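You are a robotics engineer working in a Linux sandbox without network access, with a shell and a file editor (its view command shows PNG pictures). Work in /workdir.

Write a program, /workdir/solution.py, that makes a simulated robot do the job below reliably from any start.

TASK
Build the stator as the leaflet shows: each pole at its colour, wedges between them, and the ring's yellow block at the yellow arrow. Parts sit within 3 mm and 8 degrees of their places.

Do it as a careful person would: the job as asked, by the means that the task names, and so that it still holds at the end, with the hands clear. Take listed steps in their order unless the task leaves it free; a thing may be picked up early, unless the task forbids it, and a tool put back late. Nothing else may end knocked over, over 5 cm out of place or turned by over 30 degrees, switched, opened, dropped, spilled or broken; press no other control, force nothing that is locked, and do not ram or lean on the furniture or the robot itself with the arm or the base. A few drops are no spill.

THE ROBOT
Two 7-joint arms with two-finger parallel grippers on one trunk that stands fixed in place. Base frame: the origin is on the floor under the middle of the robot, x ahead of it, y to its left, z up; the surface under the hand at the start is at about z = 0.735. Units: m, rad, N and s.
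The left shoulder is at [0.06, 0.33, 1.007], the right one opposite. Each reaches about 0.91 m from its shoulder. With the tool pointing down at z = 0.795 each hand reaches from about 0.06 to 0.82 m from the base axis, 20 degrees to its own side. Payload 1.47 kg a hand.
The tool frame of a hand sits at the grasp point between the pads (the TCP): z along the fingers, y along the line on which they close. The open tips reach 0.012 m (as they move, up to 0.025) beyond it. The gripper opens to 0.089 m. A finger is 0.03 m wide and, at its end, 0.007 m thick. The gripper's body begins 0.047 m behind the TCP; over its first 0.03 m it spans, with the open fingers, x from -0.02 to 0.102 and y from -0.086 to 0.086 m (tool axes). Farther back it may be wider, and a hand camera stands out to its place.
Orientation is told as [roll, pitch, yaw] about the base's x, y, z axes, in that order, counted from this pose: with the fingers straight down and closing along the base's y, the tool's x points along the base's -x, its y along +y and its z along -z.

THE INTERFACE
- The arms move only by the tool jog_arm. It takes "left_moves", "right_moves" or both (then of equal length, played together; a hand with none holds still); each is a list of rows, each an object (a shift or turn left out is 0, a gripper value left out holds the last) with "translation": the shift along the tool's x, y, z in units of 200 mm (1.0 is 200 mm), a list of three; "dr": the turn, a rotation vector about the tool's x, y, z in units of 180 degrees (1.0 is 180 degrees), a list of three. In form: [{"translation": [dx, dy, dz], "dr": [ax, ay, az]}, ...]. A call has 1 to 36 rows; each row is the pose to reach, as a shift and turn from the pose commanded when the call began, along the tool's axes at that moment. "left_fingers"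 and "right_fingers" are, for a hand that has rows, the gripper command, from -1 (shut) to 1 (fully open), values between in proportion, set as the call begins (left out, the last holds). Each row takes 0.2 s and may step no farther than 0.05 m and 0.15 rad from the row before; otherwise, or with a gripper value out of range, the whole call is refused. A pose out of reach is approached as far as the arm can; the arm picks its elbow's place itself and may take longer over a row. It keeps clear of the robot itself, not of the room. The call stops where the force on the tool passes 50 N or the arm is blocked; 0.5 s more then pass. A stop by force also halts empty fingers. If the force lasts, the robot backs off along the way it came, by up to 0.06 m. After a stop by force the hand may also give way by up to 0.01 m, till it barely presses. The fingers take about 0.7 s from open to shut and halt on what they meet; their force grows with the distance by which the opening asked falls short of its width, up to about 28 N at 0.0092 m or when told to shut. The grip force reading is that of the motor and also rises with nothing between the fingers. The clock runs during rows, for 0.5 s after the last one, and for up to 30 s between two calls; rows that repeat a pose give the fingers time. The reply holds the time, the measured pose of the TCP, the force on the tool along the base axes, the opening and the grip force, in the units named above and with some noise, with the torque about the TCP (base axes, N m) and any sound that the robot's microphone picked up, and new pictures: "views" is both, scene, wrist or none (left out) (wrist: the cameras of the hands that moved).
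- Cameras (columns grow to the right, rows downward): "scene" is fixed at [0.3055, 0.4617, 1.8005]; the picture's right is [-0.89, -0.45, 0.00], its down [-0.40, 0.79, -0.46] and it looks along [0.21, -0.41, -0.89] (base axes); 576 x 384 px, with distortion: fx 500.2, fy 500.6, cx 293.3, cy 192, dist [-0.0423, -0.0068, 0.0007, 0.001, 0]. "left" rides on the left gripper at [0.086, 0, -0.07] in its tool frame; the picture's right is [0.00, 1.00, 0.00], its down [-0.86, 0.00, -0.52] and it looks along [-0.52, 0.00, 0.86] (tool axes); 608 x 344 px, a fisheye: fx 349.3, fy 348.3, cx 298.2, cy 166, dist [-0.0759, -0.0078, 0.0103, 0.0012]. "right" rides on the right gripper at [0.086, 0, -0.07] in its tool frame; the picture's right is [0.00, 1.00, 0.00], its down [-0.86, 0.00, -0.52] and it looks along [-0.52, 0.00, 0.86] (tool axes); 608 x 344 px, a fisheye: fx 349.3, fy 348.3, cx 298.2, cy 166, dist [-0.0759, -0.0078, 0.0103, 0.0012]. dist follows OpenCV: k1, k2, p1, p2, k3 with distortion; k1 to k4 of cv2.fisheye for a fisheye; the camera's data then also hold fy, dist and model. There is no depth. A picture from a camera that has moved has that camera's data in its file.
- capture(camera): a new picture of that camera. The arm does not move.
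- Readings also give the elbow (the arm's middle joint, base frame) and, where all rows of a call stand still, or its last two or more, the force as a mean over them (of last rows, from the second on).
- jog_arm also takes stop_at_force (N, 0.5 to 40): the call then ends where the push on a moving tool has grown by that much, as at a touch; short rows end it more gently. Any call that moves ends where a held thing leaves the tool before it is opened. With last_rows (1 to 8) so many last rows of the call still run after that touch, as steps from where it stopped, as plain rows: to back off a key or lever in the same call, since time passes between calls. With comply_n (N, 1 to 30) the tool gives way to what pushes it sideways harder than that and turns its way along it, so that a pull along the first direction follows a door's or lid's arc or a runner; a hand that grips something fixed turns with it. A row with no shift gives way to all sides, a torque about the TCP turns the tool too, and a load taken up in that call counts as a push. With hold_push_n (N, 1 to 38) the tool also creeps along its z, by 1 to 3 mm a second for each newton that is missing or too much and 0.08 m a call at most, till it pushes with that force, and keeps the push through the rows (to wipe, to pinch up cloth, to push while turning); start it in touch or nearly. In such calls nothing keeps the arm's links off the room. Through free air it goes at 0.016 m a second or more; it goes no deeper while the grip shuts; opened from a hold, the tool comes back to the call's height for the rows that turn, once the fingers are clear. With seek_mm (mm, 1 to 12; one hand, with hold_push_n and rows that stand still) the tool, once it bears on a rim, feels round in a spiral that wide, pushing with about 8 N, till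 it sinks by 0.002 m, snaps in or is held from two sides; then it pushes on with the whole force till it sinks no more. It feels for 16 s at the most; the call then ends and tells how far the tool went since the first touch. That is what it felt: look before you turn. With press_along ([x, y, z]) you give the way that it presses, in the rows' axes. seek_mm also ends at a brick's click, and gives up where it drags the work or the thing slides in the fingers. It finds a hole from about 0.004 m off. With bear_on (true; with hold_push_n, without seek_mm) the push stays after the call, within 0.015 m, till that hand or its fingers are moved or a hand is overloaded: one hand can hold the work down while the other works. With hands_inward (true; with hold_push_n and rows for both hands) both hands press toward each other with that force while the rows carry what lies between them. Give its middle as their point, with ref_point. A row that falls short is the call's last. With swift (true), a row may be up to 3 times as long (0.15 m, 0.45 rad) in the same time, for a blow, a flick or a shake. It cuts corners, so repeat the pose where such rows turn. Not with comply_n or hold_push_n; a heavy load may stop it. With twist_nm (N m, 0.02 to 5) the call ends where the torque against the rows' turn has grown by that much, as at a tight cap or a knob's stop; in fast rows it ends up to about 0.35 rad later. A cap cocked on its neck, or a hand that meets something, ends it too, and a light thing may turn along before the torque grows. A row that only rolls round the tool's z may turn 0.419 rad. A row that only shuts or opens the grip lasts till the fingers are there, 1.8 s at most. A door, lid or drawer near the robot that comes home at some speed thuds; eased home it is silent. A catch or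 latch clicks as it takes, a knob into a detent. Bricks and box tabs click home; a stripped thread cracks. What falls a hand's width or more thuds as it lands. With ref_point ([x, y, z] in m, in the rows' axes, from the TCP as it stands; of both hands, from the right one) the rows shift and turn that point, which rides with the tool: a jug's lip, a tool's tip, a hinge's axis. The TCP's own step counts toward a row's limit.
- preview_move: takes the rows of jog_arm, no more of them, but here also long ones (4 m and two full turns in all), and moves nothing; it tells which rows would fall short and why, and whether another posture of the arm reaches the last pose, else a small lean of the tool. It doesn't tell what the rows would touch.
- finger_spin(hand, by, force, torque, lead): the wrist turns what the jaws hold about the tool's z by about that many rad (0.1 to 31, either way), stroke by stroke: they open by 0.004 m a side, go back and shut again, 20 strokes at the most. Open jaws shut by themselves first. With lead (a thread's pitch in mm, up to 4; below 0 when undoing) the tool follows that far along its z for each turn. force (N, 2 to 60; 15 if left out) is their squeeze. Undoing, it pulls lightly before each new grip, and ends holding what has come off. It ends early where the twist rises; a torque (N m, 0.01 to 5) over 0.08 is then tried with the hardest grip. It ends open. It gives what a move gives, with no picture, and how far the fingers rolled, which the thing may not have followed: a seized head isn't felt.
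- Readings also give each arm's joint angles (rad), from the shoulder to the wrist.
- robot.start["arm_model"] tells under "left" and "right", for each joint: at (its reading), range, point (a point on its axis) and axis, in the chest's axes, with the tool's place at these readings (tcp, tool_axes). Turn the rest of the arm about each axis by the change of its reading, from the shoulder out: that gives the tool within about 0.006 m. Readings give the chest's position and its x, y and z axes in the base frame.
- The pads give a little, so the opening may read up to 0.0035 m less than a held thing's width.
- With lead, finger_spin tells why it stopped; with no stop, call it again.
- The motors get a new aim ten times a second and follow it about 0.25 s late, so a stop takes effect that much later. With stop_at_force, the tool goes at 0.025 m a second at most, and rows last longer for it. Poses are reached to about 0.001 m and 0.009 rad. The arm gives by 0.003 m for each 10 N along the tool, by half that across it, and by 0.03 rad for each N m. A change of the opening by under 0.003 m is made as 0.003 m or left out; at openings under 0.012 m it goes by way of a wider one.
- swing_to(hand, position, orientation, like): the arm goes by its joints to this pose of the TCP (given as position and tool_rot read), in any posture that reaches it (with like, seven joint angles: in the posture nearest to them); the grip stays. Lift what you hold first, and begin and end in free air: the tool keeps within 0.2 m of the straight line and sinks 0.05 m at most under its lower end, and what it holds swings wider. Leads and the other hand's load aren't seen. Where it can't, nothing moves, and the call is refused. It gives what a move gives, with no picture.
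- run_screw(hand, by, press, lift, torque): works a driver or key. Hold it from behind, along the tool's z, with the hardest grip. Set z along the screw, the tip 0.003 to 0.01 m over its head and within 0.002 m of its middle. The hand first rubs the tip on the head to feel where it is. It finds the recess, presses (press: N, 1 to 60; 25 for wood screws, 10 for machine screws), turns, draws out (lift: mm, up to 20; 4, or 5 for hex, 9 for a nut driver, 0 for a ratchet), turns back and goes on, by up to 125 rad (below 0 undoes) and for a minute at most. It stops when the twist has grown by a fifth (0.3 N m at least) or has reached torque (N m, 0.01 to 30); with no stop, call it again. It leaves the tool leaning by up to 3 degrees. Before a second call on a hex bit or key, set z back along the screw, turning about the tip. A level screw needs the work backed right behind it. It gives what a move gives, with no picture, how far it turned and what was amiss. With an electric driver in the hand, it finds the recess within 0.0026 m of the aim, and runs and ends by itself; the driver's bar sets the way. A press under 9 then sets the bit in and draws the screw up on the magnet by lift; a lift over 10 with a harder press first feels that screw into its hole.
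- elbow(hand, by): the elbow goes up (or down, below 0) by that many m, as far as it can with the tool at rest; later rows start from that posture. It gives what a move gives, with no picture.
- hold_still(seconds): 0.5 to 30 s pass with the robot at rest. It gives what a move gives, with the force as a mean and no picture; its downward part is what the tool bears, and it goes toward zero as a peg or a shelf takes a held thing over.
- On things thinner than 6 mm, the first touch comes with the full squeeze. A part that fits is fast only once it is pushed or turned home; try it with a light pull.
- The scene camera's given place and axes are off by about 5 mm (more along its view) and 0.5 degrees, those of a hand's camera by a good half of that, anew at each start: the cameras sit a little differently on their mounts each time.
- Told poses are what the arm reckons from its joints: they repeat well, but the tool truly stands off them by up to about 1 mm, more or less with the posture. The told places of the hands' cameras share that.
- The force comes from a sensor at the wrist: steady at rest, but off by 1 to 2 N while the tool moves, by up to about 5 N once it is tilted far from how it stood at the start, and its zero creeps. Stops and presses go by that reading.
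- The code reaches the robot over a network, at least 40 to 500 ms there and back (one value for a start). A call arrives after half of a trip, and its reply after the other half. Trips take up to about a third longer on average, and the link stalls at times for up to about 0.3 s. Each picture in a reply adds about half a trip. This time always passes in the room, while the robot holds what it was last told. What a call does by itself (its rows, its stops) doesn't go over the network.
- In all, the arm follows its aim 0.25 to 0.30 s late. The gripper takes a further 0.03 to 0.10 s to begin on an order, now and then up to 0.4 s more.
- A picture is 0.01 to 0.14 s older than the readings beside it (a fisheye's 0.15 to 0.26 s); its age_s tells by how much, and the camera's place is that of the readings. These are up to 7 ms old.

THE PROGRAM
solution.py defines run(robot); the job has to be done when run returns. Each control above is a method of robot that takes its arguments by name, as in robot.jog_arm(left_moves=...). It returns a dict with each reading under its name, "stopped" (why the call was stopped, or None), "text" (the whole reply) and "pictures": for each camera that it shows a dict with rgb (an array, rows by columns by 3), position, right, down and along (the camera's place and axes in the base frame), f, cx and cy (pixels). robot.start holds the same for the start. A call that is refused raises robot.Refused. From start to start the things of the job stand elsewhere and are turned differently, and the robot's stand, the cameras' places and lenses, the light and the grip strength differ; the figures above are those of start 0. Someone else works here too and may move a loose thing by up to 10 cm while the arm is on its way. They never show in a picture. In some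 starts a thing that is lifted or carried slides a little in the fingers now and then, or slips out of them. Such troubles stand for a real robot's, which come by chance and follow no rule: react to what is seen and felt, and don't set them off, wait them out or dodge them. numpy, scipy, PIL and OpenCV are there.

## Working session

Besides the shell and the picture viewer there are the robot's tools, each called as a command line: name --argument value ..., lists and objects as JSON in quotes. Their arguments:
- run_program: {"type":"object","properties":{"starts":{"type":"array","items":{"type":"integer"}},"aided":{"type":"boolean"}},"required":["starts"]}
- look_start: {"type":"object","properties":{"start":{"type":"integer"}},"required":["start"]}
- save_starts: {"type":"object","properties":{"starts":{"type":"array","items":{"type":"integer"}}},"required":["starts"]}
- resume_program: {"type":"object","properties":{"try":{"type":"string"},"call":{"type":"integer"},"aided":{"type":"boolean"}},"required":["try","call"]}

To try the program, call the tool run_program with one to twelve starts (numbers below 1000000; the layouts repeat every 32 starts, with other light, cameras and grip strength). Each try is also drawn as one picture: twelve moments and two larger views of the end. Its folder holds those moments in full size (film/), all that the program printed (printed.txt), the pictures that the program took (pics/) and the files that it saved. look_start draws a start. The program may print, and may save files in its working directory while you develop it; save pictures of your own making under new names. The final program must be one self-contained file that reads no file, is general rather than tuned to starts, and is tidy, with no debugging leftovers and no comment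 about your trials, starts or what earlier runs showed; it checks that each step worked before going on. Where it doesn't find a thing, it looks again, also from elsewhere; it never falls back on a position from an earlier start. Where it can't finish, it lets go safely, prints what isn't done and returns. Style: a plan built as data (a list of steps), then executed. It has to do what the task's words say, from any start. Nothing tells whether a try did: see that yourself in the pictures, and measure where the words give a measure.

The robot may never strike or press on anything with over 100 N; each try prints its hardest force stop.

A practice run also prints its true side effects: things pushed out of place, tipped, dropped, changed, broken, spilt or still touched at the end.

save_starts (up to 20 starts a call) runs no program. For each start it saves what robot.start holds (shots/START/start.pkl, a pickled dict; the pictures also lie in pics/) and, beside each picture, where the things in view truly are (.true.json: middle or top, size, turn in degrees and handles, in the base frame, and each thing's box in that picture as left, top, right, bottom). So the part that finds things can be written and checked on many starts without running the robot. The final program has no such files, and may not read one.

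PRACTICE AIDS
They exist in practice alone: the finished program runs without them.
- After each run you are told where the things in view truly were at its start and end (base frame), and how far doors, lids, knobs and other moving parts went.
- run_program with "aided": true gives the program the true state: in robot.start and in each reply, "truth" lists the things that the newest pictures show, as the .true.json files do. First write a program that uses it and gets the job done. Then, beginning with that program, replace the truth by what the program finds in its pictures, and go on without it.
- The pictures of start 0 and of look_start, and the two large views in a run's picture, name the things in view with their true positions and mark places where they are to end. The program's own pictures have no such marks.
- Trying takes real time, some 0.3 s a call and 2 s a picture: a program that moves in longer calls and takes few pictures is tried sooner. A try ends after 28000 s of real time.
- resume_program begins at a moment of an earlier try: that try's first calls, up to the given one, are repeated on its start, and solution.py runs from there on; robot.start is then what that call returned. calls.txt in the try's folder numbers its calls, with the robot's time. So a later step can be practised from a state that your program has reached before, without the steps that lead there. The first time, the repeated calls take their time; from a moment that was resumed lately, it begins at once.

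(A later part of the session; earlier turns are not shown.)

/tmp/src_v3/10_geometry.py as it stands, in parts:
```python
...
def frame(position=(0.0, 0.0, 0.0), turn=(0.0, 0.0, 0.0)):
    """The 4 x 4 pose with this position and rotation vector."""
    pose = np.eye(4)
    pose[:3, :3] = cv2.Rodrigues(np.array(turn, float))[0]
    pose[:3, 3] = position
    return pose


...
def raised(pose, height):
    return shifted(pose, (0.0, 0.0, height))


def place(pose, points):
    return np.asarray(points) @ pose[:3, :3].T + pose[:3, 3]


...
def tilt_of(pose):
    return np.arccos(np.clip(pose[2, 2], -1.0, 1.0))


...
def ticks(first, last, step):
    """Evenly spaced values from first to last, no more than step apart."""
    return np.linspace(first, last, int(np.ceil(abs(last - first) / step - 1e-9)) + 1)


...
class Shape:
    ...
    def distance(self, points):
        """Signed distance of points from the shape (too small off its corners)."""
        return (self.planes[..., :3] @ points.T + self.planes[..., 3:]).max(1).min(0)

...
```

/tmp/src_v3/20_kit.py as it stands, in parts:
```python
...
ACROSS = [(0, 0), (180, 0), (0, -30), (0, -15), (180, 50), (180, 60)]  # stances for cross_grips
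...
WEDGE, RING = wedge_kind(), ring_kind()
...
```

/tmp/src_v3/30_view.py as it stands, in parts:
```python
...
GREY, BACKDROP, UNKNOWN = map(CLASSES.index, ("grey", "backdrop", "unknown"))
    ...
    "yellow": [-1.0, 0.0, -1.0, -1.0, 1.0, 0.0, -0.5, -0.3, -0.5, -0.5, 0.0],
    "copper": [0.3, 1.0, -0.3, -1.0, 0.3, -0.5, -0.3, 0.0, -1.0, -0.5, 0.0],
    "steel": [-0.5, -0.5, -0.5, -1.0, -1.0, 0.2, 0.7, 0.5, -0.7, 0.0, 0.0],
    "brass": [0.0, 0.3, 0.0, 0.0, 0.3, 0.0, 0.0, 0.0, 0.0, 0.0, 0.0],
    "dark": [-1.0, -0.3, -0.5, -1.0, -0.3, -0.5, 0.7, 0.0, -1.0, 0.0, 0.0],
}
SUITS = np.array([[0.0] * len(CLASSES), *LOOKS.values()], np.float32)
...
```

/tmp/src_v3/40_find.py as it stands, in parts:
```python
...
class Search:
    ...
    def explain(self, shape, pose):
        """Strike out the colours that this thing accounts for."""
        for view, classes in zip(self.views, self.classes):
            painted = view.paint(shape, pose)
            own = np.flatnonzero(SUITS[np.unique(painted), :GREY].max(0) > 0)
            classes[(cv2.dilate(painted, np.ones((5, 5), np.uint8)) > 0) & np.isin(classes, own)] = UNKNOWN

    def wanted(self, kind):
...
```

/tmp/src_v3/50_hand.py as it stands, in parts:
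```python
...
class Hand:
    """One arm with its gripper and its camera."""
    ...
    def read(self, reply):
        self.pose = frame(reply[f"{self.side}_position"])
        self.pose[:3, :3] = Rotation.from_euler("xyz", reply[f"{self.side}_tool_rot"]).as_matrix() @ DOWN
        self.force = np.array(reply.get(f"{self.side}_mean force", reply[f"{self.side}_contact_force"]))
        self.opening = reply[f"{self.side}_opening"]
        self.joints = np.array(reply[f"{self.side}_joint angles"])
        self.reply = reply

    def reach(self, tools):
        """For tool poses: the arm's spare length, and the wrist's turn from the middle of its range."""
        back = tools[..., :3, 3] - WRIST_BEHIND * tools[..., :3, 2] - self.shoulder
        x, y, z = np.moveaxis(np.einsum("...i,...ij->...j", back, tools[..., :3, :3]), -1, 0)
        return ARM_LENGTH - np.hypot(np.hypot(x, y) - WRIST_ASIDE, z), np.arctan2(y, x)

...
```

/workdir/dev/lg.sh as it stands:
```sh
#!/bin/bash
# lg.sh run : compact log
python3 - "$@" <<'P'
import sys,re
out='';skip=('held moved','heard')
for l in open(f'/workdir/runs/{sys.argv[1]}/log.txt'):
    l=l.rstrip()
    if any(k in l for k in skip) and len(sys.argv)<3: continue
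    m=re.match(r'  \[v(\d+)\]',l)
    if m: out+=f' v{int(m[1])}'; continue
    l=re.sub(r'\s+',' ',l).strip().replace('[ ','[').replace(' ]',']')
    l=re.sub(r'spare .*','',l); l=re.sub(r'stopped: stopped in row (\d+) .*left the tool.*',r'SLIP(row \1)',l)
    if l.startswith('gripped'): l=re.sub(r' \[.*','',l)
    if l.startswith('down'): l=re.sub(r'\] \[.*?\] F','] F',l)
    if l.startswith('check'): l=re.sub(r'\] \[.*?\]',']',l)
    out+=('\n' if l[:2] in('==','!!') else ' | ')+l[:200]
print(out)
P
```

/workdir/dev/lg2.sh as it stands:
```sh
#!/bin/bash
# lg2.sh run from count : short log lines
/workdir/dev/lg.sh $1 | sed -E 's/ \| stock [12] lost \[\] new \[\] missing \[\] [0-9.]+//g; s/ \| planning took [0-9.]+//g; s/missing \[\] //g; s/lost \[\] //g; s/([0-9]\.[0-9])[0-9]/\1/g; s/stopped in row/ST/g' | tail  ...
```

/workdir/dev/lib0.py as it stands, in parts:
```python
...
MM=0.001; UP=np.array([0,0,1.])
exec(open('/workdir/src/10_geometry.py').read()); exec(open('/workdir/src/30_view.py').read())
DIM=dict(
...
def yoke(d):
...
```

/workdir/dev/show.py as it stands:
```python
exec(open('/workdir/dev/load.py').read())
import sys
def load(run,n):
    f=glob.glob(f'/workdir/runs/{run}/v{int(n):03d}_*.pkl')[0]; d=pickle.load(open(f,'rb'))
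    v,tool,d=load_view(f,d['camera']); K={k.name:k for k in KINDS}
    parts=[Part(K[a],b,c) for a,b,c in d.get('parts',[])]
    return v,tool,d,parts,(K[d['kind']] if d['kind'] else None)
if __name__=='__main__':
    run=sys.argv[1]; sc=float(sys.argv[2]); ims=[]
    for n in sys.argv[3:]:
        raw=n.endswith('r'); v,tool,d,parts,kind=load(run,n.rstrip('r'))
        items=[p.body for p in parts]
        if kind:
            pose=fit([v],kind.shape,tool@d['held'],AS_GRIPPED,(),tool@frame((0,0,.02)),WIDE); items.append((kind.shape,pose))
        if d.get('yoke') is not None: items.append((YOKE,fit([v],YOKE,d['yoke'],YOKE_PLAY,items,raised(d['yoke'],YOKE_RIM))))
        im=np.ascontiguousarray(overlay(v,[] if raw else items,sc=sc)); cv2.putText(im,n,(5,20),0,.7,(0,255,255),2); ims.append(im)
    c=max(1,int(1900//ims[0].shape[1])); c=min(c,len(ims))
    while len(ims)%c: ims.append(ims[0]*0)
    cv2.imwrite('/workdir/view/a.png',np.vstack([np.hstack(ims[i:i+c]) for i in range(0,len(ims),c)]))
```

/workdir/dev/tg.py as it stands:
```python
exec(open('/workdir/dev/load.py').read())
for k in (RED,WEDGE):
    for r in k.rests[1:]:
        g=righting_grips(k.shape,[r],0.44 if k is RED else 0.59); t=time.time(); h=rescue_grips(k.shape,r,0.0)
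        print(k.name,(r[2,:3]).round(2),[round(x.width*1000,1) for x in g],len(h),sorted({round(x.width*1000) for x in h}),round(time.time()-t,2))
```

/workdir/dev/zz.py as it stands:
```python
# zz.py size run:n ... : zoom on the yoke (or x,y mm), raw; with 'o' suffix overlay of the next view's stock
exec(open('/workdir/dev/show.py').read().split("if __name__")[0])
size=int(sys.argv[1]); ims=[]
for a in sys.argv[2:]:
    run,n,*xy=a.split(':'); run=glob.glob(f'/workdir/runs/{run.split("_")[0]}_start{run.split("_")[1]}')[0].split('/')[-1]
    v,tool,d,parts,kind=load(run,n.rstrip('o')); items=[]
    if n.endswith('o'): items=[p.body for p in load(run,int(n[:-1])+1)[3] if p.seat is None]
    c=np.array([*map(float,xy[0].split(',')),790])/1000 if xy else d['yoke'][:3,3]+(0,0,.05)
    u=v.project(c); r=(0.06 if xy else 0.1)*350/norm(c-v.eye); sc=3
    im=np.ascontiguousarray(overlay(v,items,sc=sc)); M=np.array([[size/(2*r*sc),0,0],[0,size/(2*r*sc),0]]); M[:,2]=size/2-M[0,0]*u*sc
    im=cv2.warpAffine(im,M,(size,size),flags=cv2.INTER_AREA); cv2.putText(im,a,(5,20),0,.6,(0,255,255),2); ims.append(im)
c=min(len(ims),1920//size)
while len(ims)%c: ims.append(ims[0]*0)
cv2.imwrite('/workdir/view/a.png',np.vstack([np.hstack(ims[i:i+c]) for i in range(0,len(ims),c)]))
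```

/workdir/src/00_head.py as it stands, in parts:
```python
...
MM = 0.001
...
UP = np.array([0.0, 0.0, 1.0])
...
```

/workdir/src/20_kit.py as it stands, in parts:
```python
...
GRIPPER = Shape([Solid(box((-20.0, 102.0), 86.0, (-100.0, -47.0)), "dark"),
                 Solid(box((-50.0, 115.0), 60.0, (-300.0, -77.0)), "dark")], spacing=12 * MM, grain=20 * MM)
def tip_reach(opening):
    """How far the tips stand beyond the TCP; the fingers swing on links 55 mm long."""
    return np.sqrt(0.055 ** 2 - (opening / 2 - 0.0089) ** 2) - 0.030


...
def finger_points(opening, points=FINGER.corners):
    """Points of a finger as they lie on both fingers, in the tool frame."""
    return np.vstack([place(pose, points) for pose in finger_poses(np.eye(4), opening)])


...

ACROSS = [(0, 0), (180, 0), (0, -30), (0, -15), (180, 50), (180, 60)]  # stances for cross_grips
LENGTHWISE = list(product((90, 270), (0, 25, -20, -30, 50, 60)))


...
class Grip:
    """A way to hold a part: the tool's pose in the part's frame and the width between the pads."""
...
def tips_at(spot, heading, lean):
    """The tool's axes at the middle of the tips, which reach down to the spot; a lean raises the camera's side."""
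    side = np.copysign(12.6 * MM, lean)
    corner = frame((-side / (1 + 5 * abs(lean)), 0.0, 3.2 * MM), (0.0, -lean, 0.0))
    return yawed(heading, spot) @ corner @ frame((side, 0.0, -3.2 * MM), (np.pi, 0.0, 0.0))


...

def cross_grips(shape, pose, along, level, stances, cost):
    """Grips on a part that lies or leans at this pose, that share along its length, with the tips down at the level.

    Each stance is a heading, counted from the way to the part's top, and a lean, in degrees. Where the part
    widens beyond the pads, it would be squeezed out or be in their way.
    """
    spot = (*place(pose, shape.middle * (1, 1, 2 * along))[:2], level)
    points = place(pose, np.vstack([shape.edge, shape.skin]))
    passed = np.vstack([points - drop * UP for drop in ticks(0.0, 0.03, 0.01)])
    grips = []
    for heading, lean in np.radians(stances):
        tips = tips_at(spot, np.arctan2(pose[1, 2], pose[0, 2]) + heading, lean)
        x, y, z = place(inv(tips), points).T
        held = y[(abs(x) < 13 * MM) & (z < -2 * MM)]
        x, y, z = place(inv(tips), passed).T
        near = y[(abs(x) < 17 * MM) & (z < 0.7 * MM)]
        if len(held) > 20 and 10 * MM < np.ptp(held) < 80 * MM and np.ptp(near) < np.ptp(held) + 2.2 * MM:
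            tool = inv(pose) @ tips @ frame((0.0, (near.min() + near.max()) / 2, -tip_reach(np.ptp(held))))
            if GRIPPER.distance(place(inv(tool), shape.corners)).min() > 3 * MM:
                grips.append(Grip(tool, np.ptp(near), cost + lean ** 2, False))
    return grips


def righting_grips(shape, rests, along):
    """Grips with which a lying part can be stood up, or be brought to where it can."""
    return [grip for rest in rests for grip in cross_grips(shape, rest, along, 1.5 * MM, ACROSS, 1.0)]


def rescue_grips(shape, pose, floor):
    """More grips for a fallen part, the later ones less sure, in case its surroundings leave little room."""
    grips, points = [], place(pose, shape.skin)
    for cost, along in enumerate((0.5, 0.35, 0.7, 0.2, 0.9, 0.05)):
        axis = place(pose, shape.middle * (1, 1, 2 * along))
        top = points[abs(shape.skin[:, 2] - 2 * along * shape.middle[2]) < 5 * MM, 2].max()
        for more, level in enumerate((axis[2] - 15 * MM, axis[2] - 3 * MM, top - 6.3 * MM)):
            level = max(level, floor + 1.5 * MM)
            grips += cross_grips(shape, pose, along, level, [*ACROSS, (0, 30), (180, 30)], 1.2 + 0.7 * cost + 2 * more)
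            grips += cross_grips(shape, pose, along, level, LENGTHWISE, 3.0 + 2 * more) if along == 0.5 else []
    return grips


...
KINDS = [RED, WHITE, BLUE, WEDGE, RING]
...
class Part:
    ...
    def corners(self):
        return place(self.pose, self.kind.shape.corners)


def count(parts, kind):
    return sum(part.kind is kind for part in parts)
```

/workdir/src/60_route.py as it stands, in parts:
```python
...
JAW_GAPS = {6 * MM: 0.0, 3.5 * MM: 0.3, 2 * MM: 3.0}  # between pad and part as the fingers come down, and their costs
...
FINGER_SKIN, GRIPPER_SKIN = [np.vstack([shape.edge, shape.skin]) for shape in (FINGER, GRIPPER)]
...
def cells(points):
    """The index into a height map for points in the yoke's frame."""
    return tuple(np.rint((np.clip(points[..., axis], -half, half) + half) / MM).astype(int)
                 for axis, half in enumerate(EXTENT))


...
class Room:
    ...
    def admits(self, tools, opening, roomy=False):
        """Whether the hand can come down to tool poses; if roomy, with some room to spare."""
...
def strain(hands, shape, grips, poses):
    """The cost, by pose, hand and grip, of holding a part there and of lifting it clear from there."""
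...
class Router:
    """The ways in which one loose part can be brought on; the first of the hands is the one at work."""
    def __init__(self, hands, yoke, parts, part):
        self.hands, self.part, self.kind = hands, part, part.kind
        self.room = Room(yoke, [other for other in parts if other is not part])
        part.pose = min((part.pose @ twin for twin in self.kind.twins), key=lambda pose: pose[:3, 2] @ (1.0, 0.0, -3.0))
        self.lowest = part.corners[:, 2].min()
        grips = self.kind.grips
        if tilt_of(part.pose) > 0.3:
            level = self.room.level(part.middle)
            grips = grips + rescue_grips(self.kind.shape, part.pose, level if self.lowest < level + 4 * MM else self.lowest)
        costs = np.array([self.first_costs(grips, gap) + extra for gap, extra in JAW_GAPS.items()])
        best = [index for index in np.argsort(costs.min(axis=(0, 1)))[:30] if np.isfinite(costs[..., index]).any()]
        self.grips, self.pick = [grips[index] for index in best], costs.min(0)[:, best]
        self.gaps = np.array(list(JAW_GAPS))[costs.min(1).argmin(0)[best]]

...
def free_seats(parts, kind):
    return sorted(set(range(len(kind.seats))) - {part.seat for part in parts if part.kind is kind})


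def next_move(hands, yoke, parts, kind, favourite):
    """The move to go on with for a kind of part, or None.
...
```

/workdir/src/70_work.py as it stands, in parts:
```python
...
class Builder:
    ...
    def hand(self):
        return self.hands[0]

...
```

```bash
cd /workdir; cat > /tmp/a.py <<'P'
exec(open('/workdir/dev/load.py').read())
shape=WEDGE.shape
for pose in WEDGE.rests[1:3]:
  for level in (1.5,5,9,14):
    spot = (*place(pose, shape.middle * (1, 1, 2 * .59))[:2], level*MM)
    points = place(pose, np.vstack([shape.edge, shape.skin])); out=[]
    for heading, lean in np.radians([*ACROSS,(0,30)]):
        tips = tips_at(spot, np.arctan2(pose[1, 2], pose[0, 2]) + heading, lean)
        x, y, z = place(inv(tips), points).T
        held = y[(abs(x) < 14 * MM) & (z < -1.5 * MM)]
        near = y[(abs(x) < 17 * MM) & (z < 0.7 * MM)]
        out.append(f"{np.ptp(held)*1000:.1f}+{(np.ptp(near)-np.ptp(held))*1000:.1f}" if len(held) else '-')
    print(level,out)
P
python3 /tmp/a.py
```

```text
1.5 ['24.5+2.4', '24.5+2.4', '23.4+4.4', '24.3+3.6', '22.8+5.1', '22.8+5.1', '23.8+4.0']
5 ['20.9+2.2', '20.9+2.2', '19.2+3.9', '19.8+3.6', '19.2+3.6', '19.8+3.1', '20.3+2.4']
9 ['16.5+2.3', '16.5+2.3', '15.4+2.7', '15.4+4.4', '14.7+4.5', '14.7+5.1', '14.7+3.5']
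14 ['11.3+2.3', '11.3+2.3', '11.2+2.4', '11.2+2.0', '11.2+2.7', '6.2+7.7', '11.2+3.4']
1.5 ['21.3+1.1', '21.3+1.1', '20.8+2.1', '20.8+2.1', '20.8+2.1', '20.8+2.1', '21.4+1.5']
5 ['19.3+1.4', '19.3+1.4', '19.0+1.2', '19.6+1.1', '19.1+1.8', '19.1+1.8', '18.5+1.8']
9 ['16.6+1.9', '16.6+1.9', '16.4+2.6', '15.5+2.8', '15.6+2.7', '15.6+3.5', '16.1+2.4']
14 ['10.8+2.7', '10.8+2.7', '10.6+2.6', '9.5+4.3', '9.2+5.1', '9.2+5.1', '8.7+4.8']
```

```bash
cd /workdir; cat > dev/ed.py <<'P'
def sub(f, old, new):
    f='/workdir/src/'+f; s=open(f).read(); assert s.count(old)==1,(f,old,s.count(old)); open(f,'w').write(s.replace(old,new))
def cut(f, a, b, new=''):
    f='/workdir/src/'+f; s=open(f).read(); i=s.index(a); j=s.index(b,i) if b else len(s); open(f,'w').write(s[:i]+new+s[j:])
P
python3 - <<'P'
exec(open('/workdir/dev/ed.py').read())
cut('20_kit.py','def cross_grips','def righting_grips','''def cross_grips(shape, pose, along, level, stances, cost):
    """Grips on a part that lies or leans at this pose, that share along its length, with the tips down at the level.

    Each stance is a heading, counted from the way to the part's top, and a lean, in degrees. A part that widens
    just beyond both pads would be squeezed out, and one that widens much is in their way.
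    """
    spot = (*place(pose, shape.middle * (1, 1, 2 * along))[:2], level)
    points = place(pose, np.vstack([shape.edge, shape.skin]))
    passed = np.vstack([points - drop * UP for drop in ticks(0.0, 0.03, 0.01)])
    grips = []
    for heading, lean in np.radians(stances):
        tips = tips_at(spot, np.arctan2(pose[1, 2], pose[0, 2]) + heading, lean)
        x, y, z = place(inv(tips), points).T
        held = y[(abs(x) < 13 * MM) & (z < -2 * MM)]
        if len(held) < 20 or not 10 * MM < np.ptp(held) < 80 * MM:
            continue
        x, y, z = place(inv(tips), passed).T
        near = y[(abs(x) < 17 * MM) & (z < 0.7 * MM)]
        widening = held.min() - near.min(), near.max() - held.max()
        tool = inv(pose) @ tips @ frame((0.0, (near.min() + near.max()) / 2, -tip_reach(np.ptp(held))))
        if (min(widening) < 0.6 * MM and max(widening) < 3.5 * MM
                and GRIPPER.distance(place(inv(tool), shape.corners)).min() > 3 * MM):
            grips.append(Grip(tool, np.ptp(near), cost + lean ** 2, False))
    return grips


''')
P
sed -i 's/\[round(x.width\*1000,1) for x in g\]/[round(float(x.width)*1000,1) for x in g]/' dev/tg.py; export OMP_NUM_THREADS=1; python3 dev/tg.py
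cat > dev/tp.py <<'P'
# tp.py run:n kind : plan from the state known at view n
exec(open('/workdir/dev/show.py').read().split("if __name__")[0])
def describe(m):
    tool=m.part.pose@m.grip.tool; t2=m.target@m.grip.tool
    lean=lambda t: round(np.degrees(np.arccos(min(1,-t[2,2])))*np.sign(t[2,0]+1e-9))
    return f"{m.part.kind.name} {m.hand.side} seat {m.seat} cost {m.cost:.1f} grip {m.grip.cost:.1f} w {m.grip.width*1000:.1f} gap {(m.opening-m.grip.width)*500:.1f} at {(m.part.middle*1000).round()} z-row {m.part.pose[2,:3].round(2)} lean {lean(tool)} -> {(m.target[:3,3]*1000).round()} {m.target[2,:3].round(2)} lean {lean(t2)}"
if __name__=='__main__':
  for a in sys.argv[1:]:
    run,n=a.split(':'); s=int(run.split('_')[1]); run=f'{run.split("_")[0]}_start{s}'
    class R: start=pickle.load(open(f'/workdir/shots/{s%32}/start.pkl','rb'))
    v,tool,d,parts,kind=load(run,n); yoke=d['yoke']
    hands=[Hand(R,x,parts) for x in('left','right')]
    kind=next(k for k in KINDS if free_seats(parts,k)); print('--',a,kind.name,[(p.kind.name,(p.middle*1000).round().tolist(),p.pose[2,:3].round(2).tolist()) for p in parts if tilt_of(p.pose)>.2])
    for k in range(5):
        t=time.time(); m=next_move(hands,yoke,parts,kind,None)
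        if m is None: print('NONE'); break
        print(describe(m),round(time.time()-t,1)); hands.sort(key=lambda h:h is not m.hand)
        m.part.seat=m.seat; m.part.pose=m.target if m.seat is None else yoke@kind.seats[m.seat]
        if not free_seats(parts,kind) or not [p for p in parts if tilt_of(p.pose)>.2 and tilt_of(p.pose)<3]: break
P
python3 dev/tp.py 014_4:34 014_6:58 014_11:35 014_6:32 014_7:70 014_7:88 014_12:86
```

```text
red pole [-1.  0.  0.] [31.9, 31.9, 31.9, 31.9, 31.9, 31.9] 154 [18, 31, 32, 75] 0.05
red pole [-0.72  0.69  0.  ] [40.3, 40.3, 40.3, 40.3, 40.3, 40.3] 117 [22, 24, 37, 38, 39, 40, 53, 75] 0.04
red pole [-0.03  1.    0.  ] [33.4, 33.4, 33.4, 33.4, 33.4, 33.4] 138 [14, 22, 26, 33, 53, 75] 0.05
red pole [1. 0. 0.] [31.9, 31.9, 31.9, 31.9, 31.9, 31.9] 125 [16, 18, 31, 32, 36, 65, 75] 0.05
red pole [-0.03 -1.    0.  ] [33.4, 33.4, 33.4, 33.4, 33.4, 33.4] 136 [14, 22, 26, 33, 53, 75] 0.05
red pole [-0.72 -0.69  0.  ] [40.3, 40.3, 40.3, 40.3, 40.3, 40.3] 117 [22, 24, 37, 38, 39, 40, 53, 75] 0.04
wedge [-1.  0.  0.] [] 36 [65] 0.03
wedge [0.47 0.88 0.  ] [22.5, 22.5, 23.0, 23.0] 130 [19, 20, 21, 22, 23, 65] 0.02
wedge [1. 0. 0.] [27.9, 27.9, 27.9, 27.9, 27.9, 27.9] 180 [28, 65] 0.03
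wedge [ 0.47 -0.88  0.  ] [22.5, 22.5, 23.0, 23.0, 23.0, 23.0] 132 [19, 20, 21, 22, 23, 65] 0.02
-- 014_4:34 white pole [('blue pole', [693.0, 169.0, 764.0], [1.0, 0.0, -0.0]), ('white pole', [662.0, -48.0, 777.0], [1.0, 0.0, -0.0])]
white pole right seat None cost 33.6 grip 7.0 w 35.5 gap 6.0 at [662. -48. 777.] z-row [ 1.  0. -0.] lean 0 -> [ 620. -370.  765.] [1. 0. 0.] lean 0 0.7
white pole right seat None cost 10.3 grip 1.3 w 31.9 gap 6.0 at [ 588. -389.  764.] z-row [1. 0. 0.] lean -30 -> [ 764. -388.  748.] [0. 0. 1.] lean 60 0.8
white pole right seat 1 cost 0.5 grip 0.1 w 18.0 gap 6.0 at [ 764. -389.  786.] z-row [0. 0. 1.] lean 20 -> [653. -98. 760.] [-0.  0.  1.] lean 20 0.0
-- 014_6:58 blue pole [('blue pole', [702.0, -92.0, 773.0], [1.0, -0.04, 0.01])]
NONE
-- 014_11:35 blue pole [('blue pole', [654.0, 100.0, 775.0], [1.0, -0.0, 0.0])]
blue pole left seat None cost 25.9 grip 5.2 w 15.7 gap 3.5 at [654. 100. 775.] z-row [ 1. -0.  0.] lean 0 -> [737. 281. 764.] [1. 0. 0.] lean 0 0.8
blue pole left seat 0 cost 0.1 grip 0.0 w 18.0 gap 6.0 at [566. 341. 785.] z-row [-0. -0.  1.] lean 0 -> [610. 125. 760.] [0. 0. 1.] lean 0 1.1
blue pole left seat None cost 8.8 grip 1.3 w 31.9 gap 6.0 at [718. 313. 764.] z-row [1. 0. 0.] lean -30 -> [542. 355. 748.] [0. 0. 1.] lean 60 1.2
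-- 014_6:32 white pole [('white pole', [762.0, 17.0, 765.0], [1.0, -0.07, 0.01])]
NONE
-- 014_7:70 wedge [('wedge', [562.0, 333.0, 755.0], [-1.0, 0.0, -0.0])]
wedge left seat None cost 24.7 grip 3.3 w 64.7 gap 6.0 at [562. 333. 755.] z-row [-1.  0. -0.] lean -30 -> [570. 329. 769.] [-0.14 -0.99  0.  ] lean 52 1.1
wedge right seat None cost 11.4 grip 2.0 w 18.2 gap 6.0 at [542. 313. 769.] z-row [-0.14 -0.99  0.  ] lean 50 -> [ 542. -112.  747.] [0. 0. 1.] lean -40 1.6
-- 014_7:88 wedge []
NONE
-- 014_12:86 wedge [('wedge', [682.0, -223.0, 762.0], [-0.99, -0.01, 0.12])]
wedge right seat None cost 11.9 grip 2.2 w 27.9 gap 3.5 at [ 682. -223.  762.] z-row [-0.99 -0.01  0.12] lean -30 -> [ 536. -297.  748.] [0. 0. 1.] lean 53 1.0
```

```bash
cd /workdir; sed -i 's/max(widening) < 3.5 \* MM/max(widening) < 5 * MM/' src/20_kit.py; export OMP_NUM_THREADS=1; python3 dev/tg.py | tail -3;  python3 dev/zz.py 460 014_6:58 014_6:32:762,17 014_4:34 014_11:35
```

```text
wedge [0.47 0.88 0.  ] [22.5, 22.5, 23.0, 23.0, 23.0, 23.0] 130 [19, 20, 21, 22, 23, 65] 0.03
wedge [1. 0. 0.] [27.9, 27.9, 27.9, 27.9, 27.9, 27.9] 180 [28, 65] 0.03
wedge [ 0.47 -0.88  0.  ] [22.5, 22.5, 23.0, 23.0, 23.0, 23.0] 132 [19, 20, 21, 22, 23, 65] 0.03
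```

View /workdir/view/a.png

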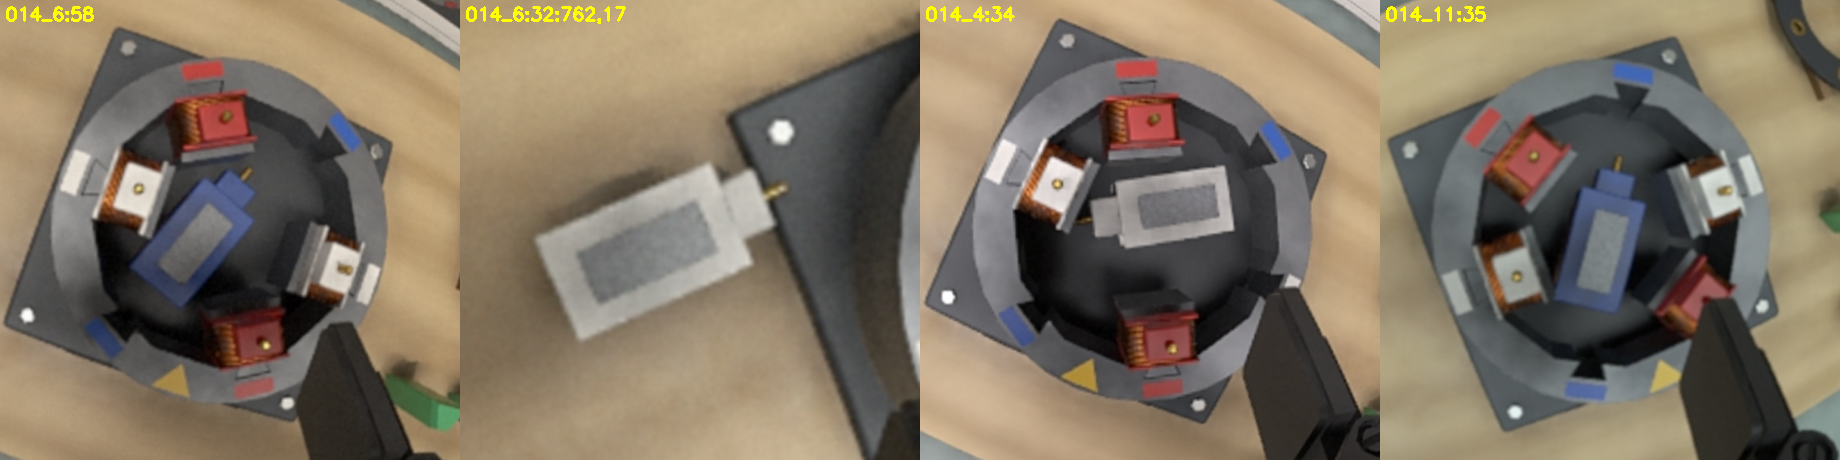

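```bash
cd /workdir; sed -i 's/(0.5, 0.35, 0.7, 0.2, 0.9, 0.05)/(0.5, 0.35, 0.7, 0.2, 0.94, 0.05)/' src/20_kit.py; cat > /tmp/a.py <<'P'
exec(open('/workdir/dev/show.py').read().split("if __name__")[0])
for a in sys.argv[1:]:
    run,n=a.split(':'); s=int(run.split('_')[1]); run=f'{run.split("_")[0]}_start{s}'
    class R: start=pickle.load(open(f'/workdir/shots/{s%32}/start.pkl','rb'))
    v,tool,d,parts,kind=load(run,n); yoke=d['yoke']
    hands=[Hand(R,x,parts) for x in('left','right')]
    p=[p for p in parts if tilt_of(p.pose)>.2][0]; r=Router(hands,yoke,parts,p)
    print(a,yoke[:3,3].round(3),p.pose[:3,2].round(2),len(r.grips), r.lowest, r.room.level(p.middle))
    level = r.room.level(p.middle)
    G=rescue_grips(p.kind.shape,p.pose,level if r.lowest<level+.004 else r.lowest)
    st=strain(hands,p.kind.shape,G,p.pose[None])[0]
    for g,c in zip(G,st.T):
        T=p.pose@g.tool; ad=[bool(r.room.admits(T,g.width+2*x)) for x in JAW_GAPS]
        if any(ad): print(' w',round(g.width*1000),'cost',round(g.cost,1),'z',T[:3,2].round(2),c.round(1),ad,[round(h.reach(raised(T,.09))[0]*1000) for h in hands])
P
export OMP_NUM_THREADS=1; python3 /tmp/a.py 014_6:58 014_6:32 | head -70
```

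```text
014_6:58 [ 0.702 -0.1    0.747] [ 0.94 -0.34  0.01] 0 0.7562529946411567 0.7594656373542376
014_6:32 [ 0.702 -0.1    0.747] [-0.01 -1.    0.01] 0 0.7471338811792497 0.7474656372499294
 w 33 cost 1.2 z [ 0. -0. -1.] [inf inf] [True, True, True] [-52, -66]
 w 33 cost 1.5 z [-0.01 -0.5  -0.87] [inf inf] [True, True, True] [-7, -133]
 w 31 cost 3.2 z [ 0. -0. -1.] [inf inf] [True, True, True] [-53, -67]
 w 31 cost 3.5 z [-0.01 -0.5  -0.87] [inf inf] [True, True, True] [-7, -133]
 w 33 cost 1.9 z [ 0. -0. -1.] [inf inf] [True, True, True] [-47, -71]
 w 33 cost 2.2 z [-0.01 -0.5  -0.87] [inf inf] [True, True, True] [-4, -139]
 w 31 cost 3.9 z [ 0. -0. -1.] [inf inf] [True, True, True] [-48, -72]
 w 31 cost 4.2 z [-0.01 -0.5  -0.87] [inf inf] [True, True, True] [-5, -140]
 w 33 cost 2.9 z [-0.01 -0.5  -0.87] [inf inf] [True, True, True] [-11, -124]
 w 31 cost 4.6 z [ 0. -0. -1.] [inf inf] [True, True, True] [-59, -61]
 w 31 cost 4.9 z [-0.01 -0.5  -0.87] [inf inf] [True, True, True] [-11, -125]
 w 31 cost 6.6 z [-0.  0. -1.] [inf inf] [True, True, True] [-60, -62]
 w 31 cost 6.6 z [ 0. -0. -1.] [inf inf] [True, True, True] [-60, -62]
 w 31 cost 6.9 z [-0.01 -0.5  -0.87] [inf inf] [True, True, True] [-12, -126]
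 w 33 cost 3.3 z [ 0. -0. -1.] [inf inf] [True, True, True] [-43, -77]
 w 33 cost 3.6 z [-0.01 -0.5  -0.87] [inf inf] [True, True, True] [-2, -146]
 w 31 cost 5.3 z [ 0. -0. -1.] [inf inf] [True, True, True] [-44, -78]
 w 31 cost 5.6 z [-0.01 -0.5  -0.87] [inf inf] [True, True, True] [-2, -146]
 w 33 cost 4.7 z [ 0. -0. -1.] [inf inf] [True, True, True] [-39, -82]
 w 33 cost 5.0 z [-0.01 -0.5  -0.87] [inf inf] [True, True, True] [1, -152]
 w 33 cost 5.0 z [ 0.01  0.5  -0.87] [inf inf] [True, True, True] [-93, -25]
 w 31 cost 6.7 z [ 0. -0. -1.] [inf inf] [True, True, True] [-40, -83]
 w 31 cost 7.0 z [-0.01 -0.5  -0.87] [inf inf] [True, True, True] [0, -153]
 w 31 cost 7.0 z [ 0.01  0.5  -0.87] [inf inf] [True, True, True] [-94, -25]
```

```bash
cd /workdir; python3 - <<'P'
exec(open('/workdir/dev/ed.py').read())
sub('20_kit.py','''ACROSS = [(0, 0), (180, 0), (0, -30), (0, -15), (180, 50), (180, 60)]  # stances for cross_grips
LENGTHWISE = list(product((90, 270), (0, 25, -20, -30, 50, 60)))
''','''RIGHTING = [(0, 0), (180, 0), (0, -30), (0, -15), (180, 50), (180, 60)]  # stances for cross_grips
ACROSS, LENGTHWISE = [list(product(headings, (-30, -15, 0, 15, 30, 50, 60))) for headings in ((0, 180), (90, 270))]
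''')
sub('20_kit.py','1.5 * MM, ACROSS, 1.0)','1.5 * MM, RIGHTING, 1.0)')
sub('20_kit.py','[*ACROSS, (0, 30), (180, 30)]','ACROSS')
P
cat > /tmp/b.py <<'P'
exec(open('/workdir/dev/show.py').read().split("if __name__")[0])
for a in sys.argv[1:]:
    run,n=a.split(':'); s=int(run.split('_')[1]); run=f'{run.split("_")[0]}_start{s}'
    class R: start=pickle.load(open(f'/workdir/shots/{s%32}/start.pkl','rb'))
    v,tool,d,parts,kind=load(run,n); yoke=d['yoke']
    hands=[Hand(R,x,parts) for x in('left','right')]
    p=[p for p in parts if tilt_of(p.pose)>.2][0]; r=Router(hands,yoke,parts,p); room=r.room
    level = r.room.level(p.middle)
    G=rescue_grips(p.kind.shape,p.pose,level if r.lowest<level+.004 else r.lowest); out=[]
    st=strain(hands,p.kind.shape,G,p.pose[None])[0].min(0)
    for g,c in zip(G,st):
        T=p.pose@g.tool; P=place(room.local@T,finger_points(g.width+.004,FINGER_SKIN)); bad=P[:,2]<room.fine[cells(P)]+.0005
        Q=place(room.local@T,GRIPPER_SKIN); badg=(Q[:,2]<room.coarse[cells(Q)]+.005).sum()
        if np.isfinite(c): out.append((bad.sum()+badg,round(g.width*1000),round(g.cost,1),T[:3,2].round(2).tolist(),int(badg),(place(inv(room.local@T),P[bad]).mean(0)*1000).round().tolist() if bad.any() else None))
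    for o in sorted(out,key=lambda o:o[0])[:8]: print(a,*o)
P
export OMP_NUM_THREADS=1; python3 /tmp/b.py 014_6:58 014_6:32 | head -70
```

```text
014_6:58 7 16 8.8 [0.24, -0.09, -0.97] 0 [7.0, -15.0, 8.0]
014_6:58 7 16 8.8 [0.24, -0.09, -0.97] 0 [-7.0, 15.0, 8.0]
014_6:58 107 75 3.3 [0.17, 0.47, -0.87] 14 [8.0, 24.0, 4.0]
014_6:58 109 75 3.3 [0.17, 0.47, -0.87] 16 [-8.0, -24.0, 4.0]
014_6:58 112 75 3.0 [0.0, -0.0, -1.0] 4 [12.0, 18.0, -11.0]
014_6:58 118 75 3.0 [-0.0, 0.0, -1.0] 10 [-12.0, -18.0, -11.0]
014_6:58 139 75 3.1 [0.09, 0.24, -0.97] 5 [12.0, 31.0, 2.0]
014_6:58 147 75 3.1 [0.09, 0.24, -0.97] 13 [-12.0, -31.0, 2.0]
014_6:32 0 33 2.0 [-0.01, -0.77, -0.64] 0 None
014_6:32 0 33 2.3 [-0.01, -0.87, -0.5] 0 None
014_6:32 0 31 4.0 [-0.01, -0.77, -0.64] 0 None
014_6:32 0 31 4.3 [-0.01, -0.87, -0.5] 0 None
014_6:32 0 36 7.1 [0.26, -0.0, -0.97] 0 None
014_6:32 0 33 2.7 [-0.01, -0.77, -0.64] 0 None
014_6:32 0 33 3.0 [-0.01, -0.87, -0.5] 0 None
014_6:32 0 31 4.7 [-0.01, -0.77, -0.64] 0 None
```

```bash
cd /workdir; python3 - <<'P'
exec(open('/workdir/dev/ed.py').read())
sub('20_kit.py','top - 6.3 * MM','top - 5.5 * MM')
cut('60_route.py','        self.lowest = part.corners','        costs = np.array([self.first','''        grips = self.kind.grips
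        if tilt_of(part.pose) > 0.3:
            level, lowest = self.room.level(part.middle), part.corners[:, 2].min()
            if abs(lowest - level) < 4 * MM:  # it lies on what is under it, whose height is better known
                part.pose, lowest = raised(part.pose, level - lowest), level
            grips = grips + rescue_grips(self.kind.shape, part.pose, max(level, lowest))
''')
P
export OMP_NUM_THREADS=1; sed -i 's/level if r.lowest<level+.004 else r.lowest/level/' /tmp/b.py; python3 /tmp/b.py 014_6:58;  python3 dev/tp.py 014_4:34 014_6:58 014_11:35 014_6:32 014_7:70  014_12:86
```

```text
014_6:58 0 16 5.2 [-0.0, -0.0, -1.0] 0 None
014_6:58 0 16 5.2 [0.0, 0.0, -1.0] 0 None
014_6:58 0 36 7.0 [0.0, -0.0, -1.0] 0 None
014_6:58 0 36 7.1 [0.09, 0.24, -0.97] 0 None
014_6:58 0 36 7.3 [0.17, 0.47, -0.87] 0 None
014_6:58 0 36 7.3 [0.17, 0.47, -0.87] 0 None
014_6:58 0 36 7.1 [0.09, 0.24, -0.97] 0 None
014_6:58 0 36 7.0 [-0.0, 0.0, -1.0] 0 None
-- 014_4:34 white pole [('blue pole', [693.0, 169.0, 764.0], [1.0, 0.0, -0.0]), ('white pole', [662.0, -48.0, 777.0], [1.0, 0.0, -0.0])]
white pole right seat None cost 33.3 grip 7.1 w 35.5 gap 6.0 at [662. -48. 777.] z-row [ 1.  0. -0.] lean 15 -> [579. 121. 765.] [1. 0. 0.] lean 15 0.7
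white pole right seat None cost 10.2 grip 1.3 w 31.9 gap 6.0 at [542. 121. 765.] z-row [1. 0. 0.] lean -30 -> [ 764. -388.  748.] [0. 0. 1.] lean 60 0.8
white pole right seat 1 cost 0.5 grip 0.1 w 18.0 gap 6.0 at [ 764. -389.  786.] z-row [0. 0. 1.] lean 20 -> [653. -98. 760.] [-0.  0.  1.] lean 20 0.0
-- 014_6:58 blue pole [('blue pole', [702.0, -92.0, 773.0], [1.0, -0.04, 0.01])]
blue pole right seat None cost 31.9 grip 7.0 w 35.5 gap 6.0 at [702. -92. 777.] z-row [ 1.   -0.04  0.01] lean 0 -> [592.  33. 764.] [1. 0. 0.] lean 2 0.7
blue pole right seat 1 cost 1.2 grip 0.5 w 14.0 gap 6.0 at [592. 241. 785.] z-row [0. 0. 1.] lean 30 -> [ 744. -124.  759.] [-0. -0.  1.] lean 30 1.6
blue pole left seat None cost 10.0 grip 1.3 w 31.9 gap 6.0 at [592.  70. 764.] z-row [1. 0. 0.] lean -30 -> [592. 112. 747.] [0. 0. 1.] lean 60 1.0
-- 014_11:35 blue pole [('blue pole', [654.0, 100.0, 775.0], [1.0, -0.0, 0.0])]
blue pole left seat None cost 25.8 grip 5.3 w 15.7 gap 6.0 at [654. 100. 776.] z-row [ 1. -0.  0.] lean 15 -> [718. 276. 764.] [1. 0. 0.] lean 15 0.8
blue pole left seat 0 cost 0.1 grip 0.0 w 18.0 gap 6.0 at [566. 341. 785.] z-row [-0. -0.  1.] lean 0 -> [610. 125. 760.] [0. 0. 1.] lean 0 1.1
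blue pole left seat None cost 8.9 grip 1.3 w 31.9 gap 6.0 at [718. 313. 764.] z-row [1. 0. 0.] lean -30 -> [542. 355. 748.] [0. 0. 1.] lean 60 1.2
-- 014_6:32 white pole [('white pole', [762.0, 17.0, 765.0], [1.0, -0.07, 0.01])]
white pole left seat None cost 33.0 grip 7.3 w 35.6 gap 6.0 at [762.  17. 765.] z-row [ 1.   -0.07  0.01] lean 30 -> [800. 217. 764.] [1. 0. 0.] lean 26 0.7
white pole left seat None cost 12.1 grip 1.8 w 31.9 gap 6.0 at [768. 198. 764.] z-row [1. 0. 0.] lean 50 -> [592.  27. 748.] [0. 0. 1.] lean -40 0.8
-- 014_7:70 wedge [('wedge', [562.0, 333.0, 755.0], [-1.0, 0.0, -0.0])]
wedge left seat None cost 23.8 grip 3.3 w 64.7 gap 6.0 at [562. 333. 755.] z-row [-1.  0. -0.] lean -30 -> [ 570. -128.  769.] [-0.14  0.99  0.  ] lean 52 1.2
wedge left seat None cost 10.1 grip 2.0 w 18.2 gap 6.0 at [ 542. -112.  769.] z-row [-0.14  0.99  0.  ] lean 50 -> [542. 398. 747.] [0. 0. 1.] lean -40 1.8
-- 014_12:86 wedge [('wedge', [682.0, -223.0, 762.0], [-0.99, -0.01, 0.12])]
ring right seat None cost 7.1 grip 0.0 w 17.6 gap 6.0 at [ 680. -208.  767.] z-row [-0. -0.  1.] lean 0 -> [ 492. -212.  748.] [0. 0. 1.] lean 0 0.3
wedge right seat None cost 9.3 grip 1.5 w 27.9 gap 6.0 at [ 682. -223.  759.] z-row [-0.99 -0.01  0.12] lean -30 -> [535. 213. 748.] [0. 0. 1.] lean 53 1.0
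```

```bash
cd /workdir; export OMP_NUM_THREADS=1; dev/lg2.sh 014_start8 1 200 260 | tail -8; python3 dev/ts.py 014_5:86,87
```

```text
!! seat ring 1: no ring is to be seen and reached [645.1 318.7 912.] 1303.4 v146 v147 | stock 2 new [] missing ['ring'] 0.0 v148 | stock 1 new [] missing ['ring'] 0.0 v149 | stock 1 new [] missing ['ring'] 0.0 v150 v151 | stock 2 new [] missing ['ring'] 4.9 v1
!! seat ring 1: no ring is to be seen and reached [645.2 318.6 911.3] 1414.1 v168 v169 | stock 2 new [] missing ['ring'] 0.0 v170 | stock 1 new [] missing ['ring'] 0.0 v171 | stock 1 new [] missing ['ring'] 0.0 v172 v173 | stock 2 new [] missing ['ring'] 3.3 v
!! seat ring 1: no ring is to be seen and reached [645.6 318.7 911.5] 1523.0 v190 v191 | stock 2 new [] missing ['ring'] 0.0 v192 | stock 1 new [] missing ['ring'] 0.0 v193 | stock 1 new [] missing ['ring'] 0.0 v194 v195 | stock 2 new [] missing ['ring'] 3.3 v
!! seat ring 1: no ring is to be seen and reached [645.6 318.6 912.] 1631.0 v212 v213 | stock 2 new [] missing ['ring'] 0.0 v214 | stock 1 new [] missing ['ring'] 0.0 v215 | stock 1 new [] missing ['ring'] 0.0 v216 v217 | stock 2 new [] missing ['ring'] 3.3 v2
!! seat ring 1: no ring is to be seen and reached [645.6 318.6 911.9] 1741.2 v234 v235 | stock 2 new [] missing ['ring'] 0.0 v236 | stock 1 new [] missing ['ring'] 0.0 v237 | stock 1 new [] missing ['ring'] 0.0 v238 v239 | stock 2 new [] missing ['ring'] 3.4 v
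!! seat ring 1: no ring is to be seen and reached [645.1 318.6 911.7] 1856.0 v256 v257 | stock 2 new [] missing ['ring'] 0.0 v258 | stock 1 new [] missing ['ring'] 0.0 v259 | stock 1 new [] missing ['ring'] 0.0 v260 v261 | stock 2 new [] missing ['ring'] 3.2 v
!! seat ring 1: no ring is to be seen and reached [644.8 318.7 911.8] 1967.2 v278 v279 | stock 2 new [] missing ['ring'] 0.0 v280 | stock 1 new [] missing ['ring'] 0.0 v281 | stock 1 new [] missing ['ring'] 0.0 v282 v283 | stock 2 new [] missing ['ring'] 3.2 v
!! seat ring 1: no ring is to be seen and reached [645.3 318.5 911.6] 2081.1
-- 014_5:86,87 base 80.0 missing ['ring']
ring 0 0.58 0.0 False
ring 0 0.58 0.0 False
   patch 227 [ 553. -100.  779.]
ring 0 0.58 0.0 False
   patch 72 [ 570. -100.  806.]
ring 0 0.58 0.0 False
   patch 227 [ 553. -100.  779.]
ring 0 0.45 0.0 False
   patch 72 [ 570. -100.  806.]
ring 0 0.45 0.0 False
t 6.2
```

View /workdir/view/a.png

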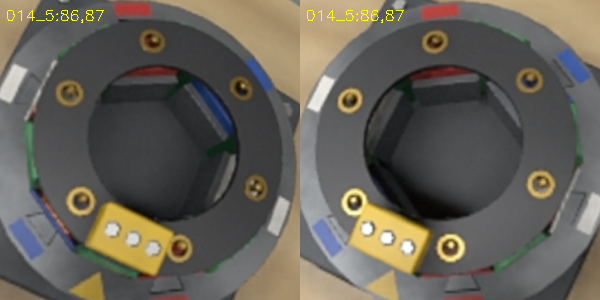

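```bash
cd /workdir; python3 - <<'P'
exec(open('/workdir/dev/ed.py').read())
sub('40_find.py','''            own = np.flatnonzero(SUITS[np.unique(painted), :GREY].max(0) > 0)
            classes[(cv2.dilate(painted, np.ones((5, 5), np.uint8)) > 0) & np.isin(classes, own)] = UNKNOWN
''','''            for row in np.unique(painted[painted > 0]):
                near = cv2.dilate(np.uint8(painted == row), np.ones((7, 7), np.uint8)) > 0
                classes[near & (classes < GREY) & (SUITS[row][classes] > 0.0)] = UNKNOWN
''')
sub('30_view.py','"dark": [-1.0, -0.3, -0.5, -1.0, -0.3, -0.5, 0.7, 0.0, -1.0, 0.0, 0.0]','"dark": [-1.0, -0.3, -0.5, -1.0, -0.3, -0.5, 0.7, 0.0, -1.0, 0.5, 0.0]')
sub('30_view.py','"copper": [0.3, 1.0, -0.3, -1.0, 0.3,','"copper": [0.3, 1.0, -0.3, -1.0, 0.0,')
P
export OMP_NUM_THREADS=1; dev/lg2.sh 014_start8 1 200 200 | grep -n -A2 'FORCED' | tail -3;  python3 dev/ts.py 014_5:86,87 014_8:146,147 014_8:150,151
```

```text
40:== ring right 0 0.2 lean 0.1 [672.1 -214.5 766.4] tilt 0.1 gripcost 0.0 gap 6.0 -> [602. 0.5 824.2] 0 | gripped 18.1 17.6 | FORCED DROP at row 9 of 8
41-!! seat ring 1: the ring slipped out of the fingers [558.1 -0.1 875.5] 1046.3 v102 v103 | stock 2 new [] missing ['ring'] 8.3 v104 | stock 1 new [] missing ['ring'] 0.0 v105 | stock 1 new [] missing [
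42-!! seat ring 1: no ring is to be seen and reached [645.4 318.9 911.7] 1183.4 v124 v125 | stock 2 new [] missing ['ring'] 0.0 v126 | stock 1 new [] missing ['ring'] 0.0 v127 | stock 1 new [] missing ['
-- 014_5:86,87 base 80.0 missing ['ring']
ring 8 0.58 0.13 (array([571., -70., 768.]), 0)
   patch 1528 [556. -99. 840.]
ring 12 0.58 0.78 (array([ 600., -100.,  834.]), 0)
t 7.7
-- 014_8:146,147 base 80.0 missing ['ring']
t 0.1
-- 014_8:150,151 base 80.0 missing ['ring']
ring 8 0.58 0.21 (array([603., -14., 768.]), 0)
ring 8 0.58 0.14 (array([596., -32., 766.]), 0)
   patch 1757 [556.  -1. 833.]
ring 12 0.58 0.79 (array([601.,   0., 835.]), 0)
t 9.7
```

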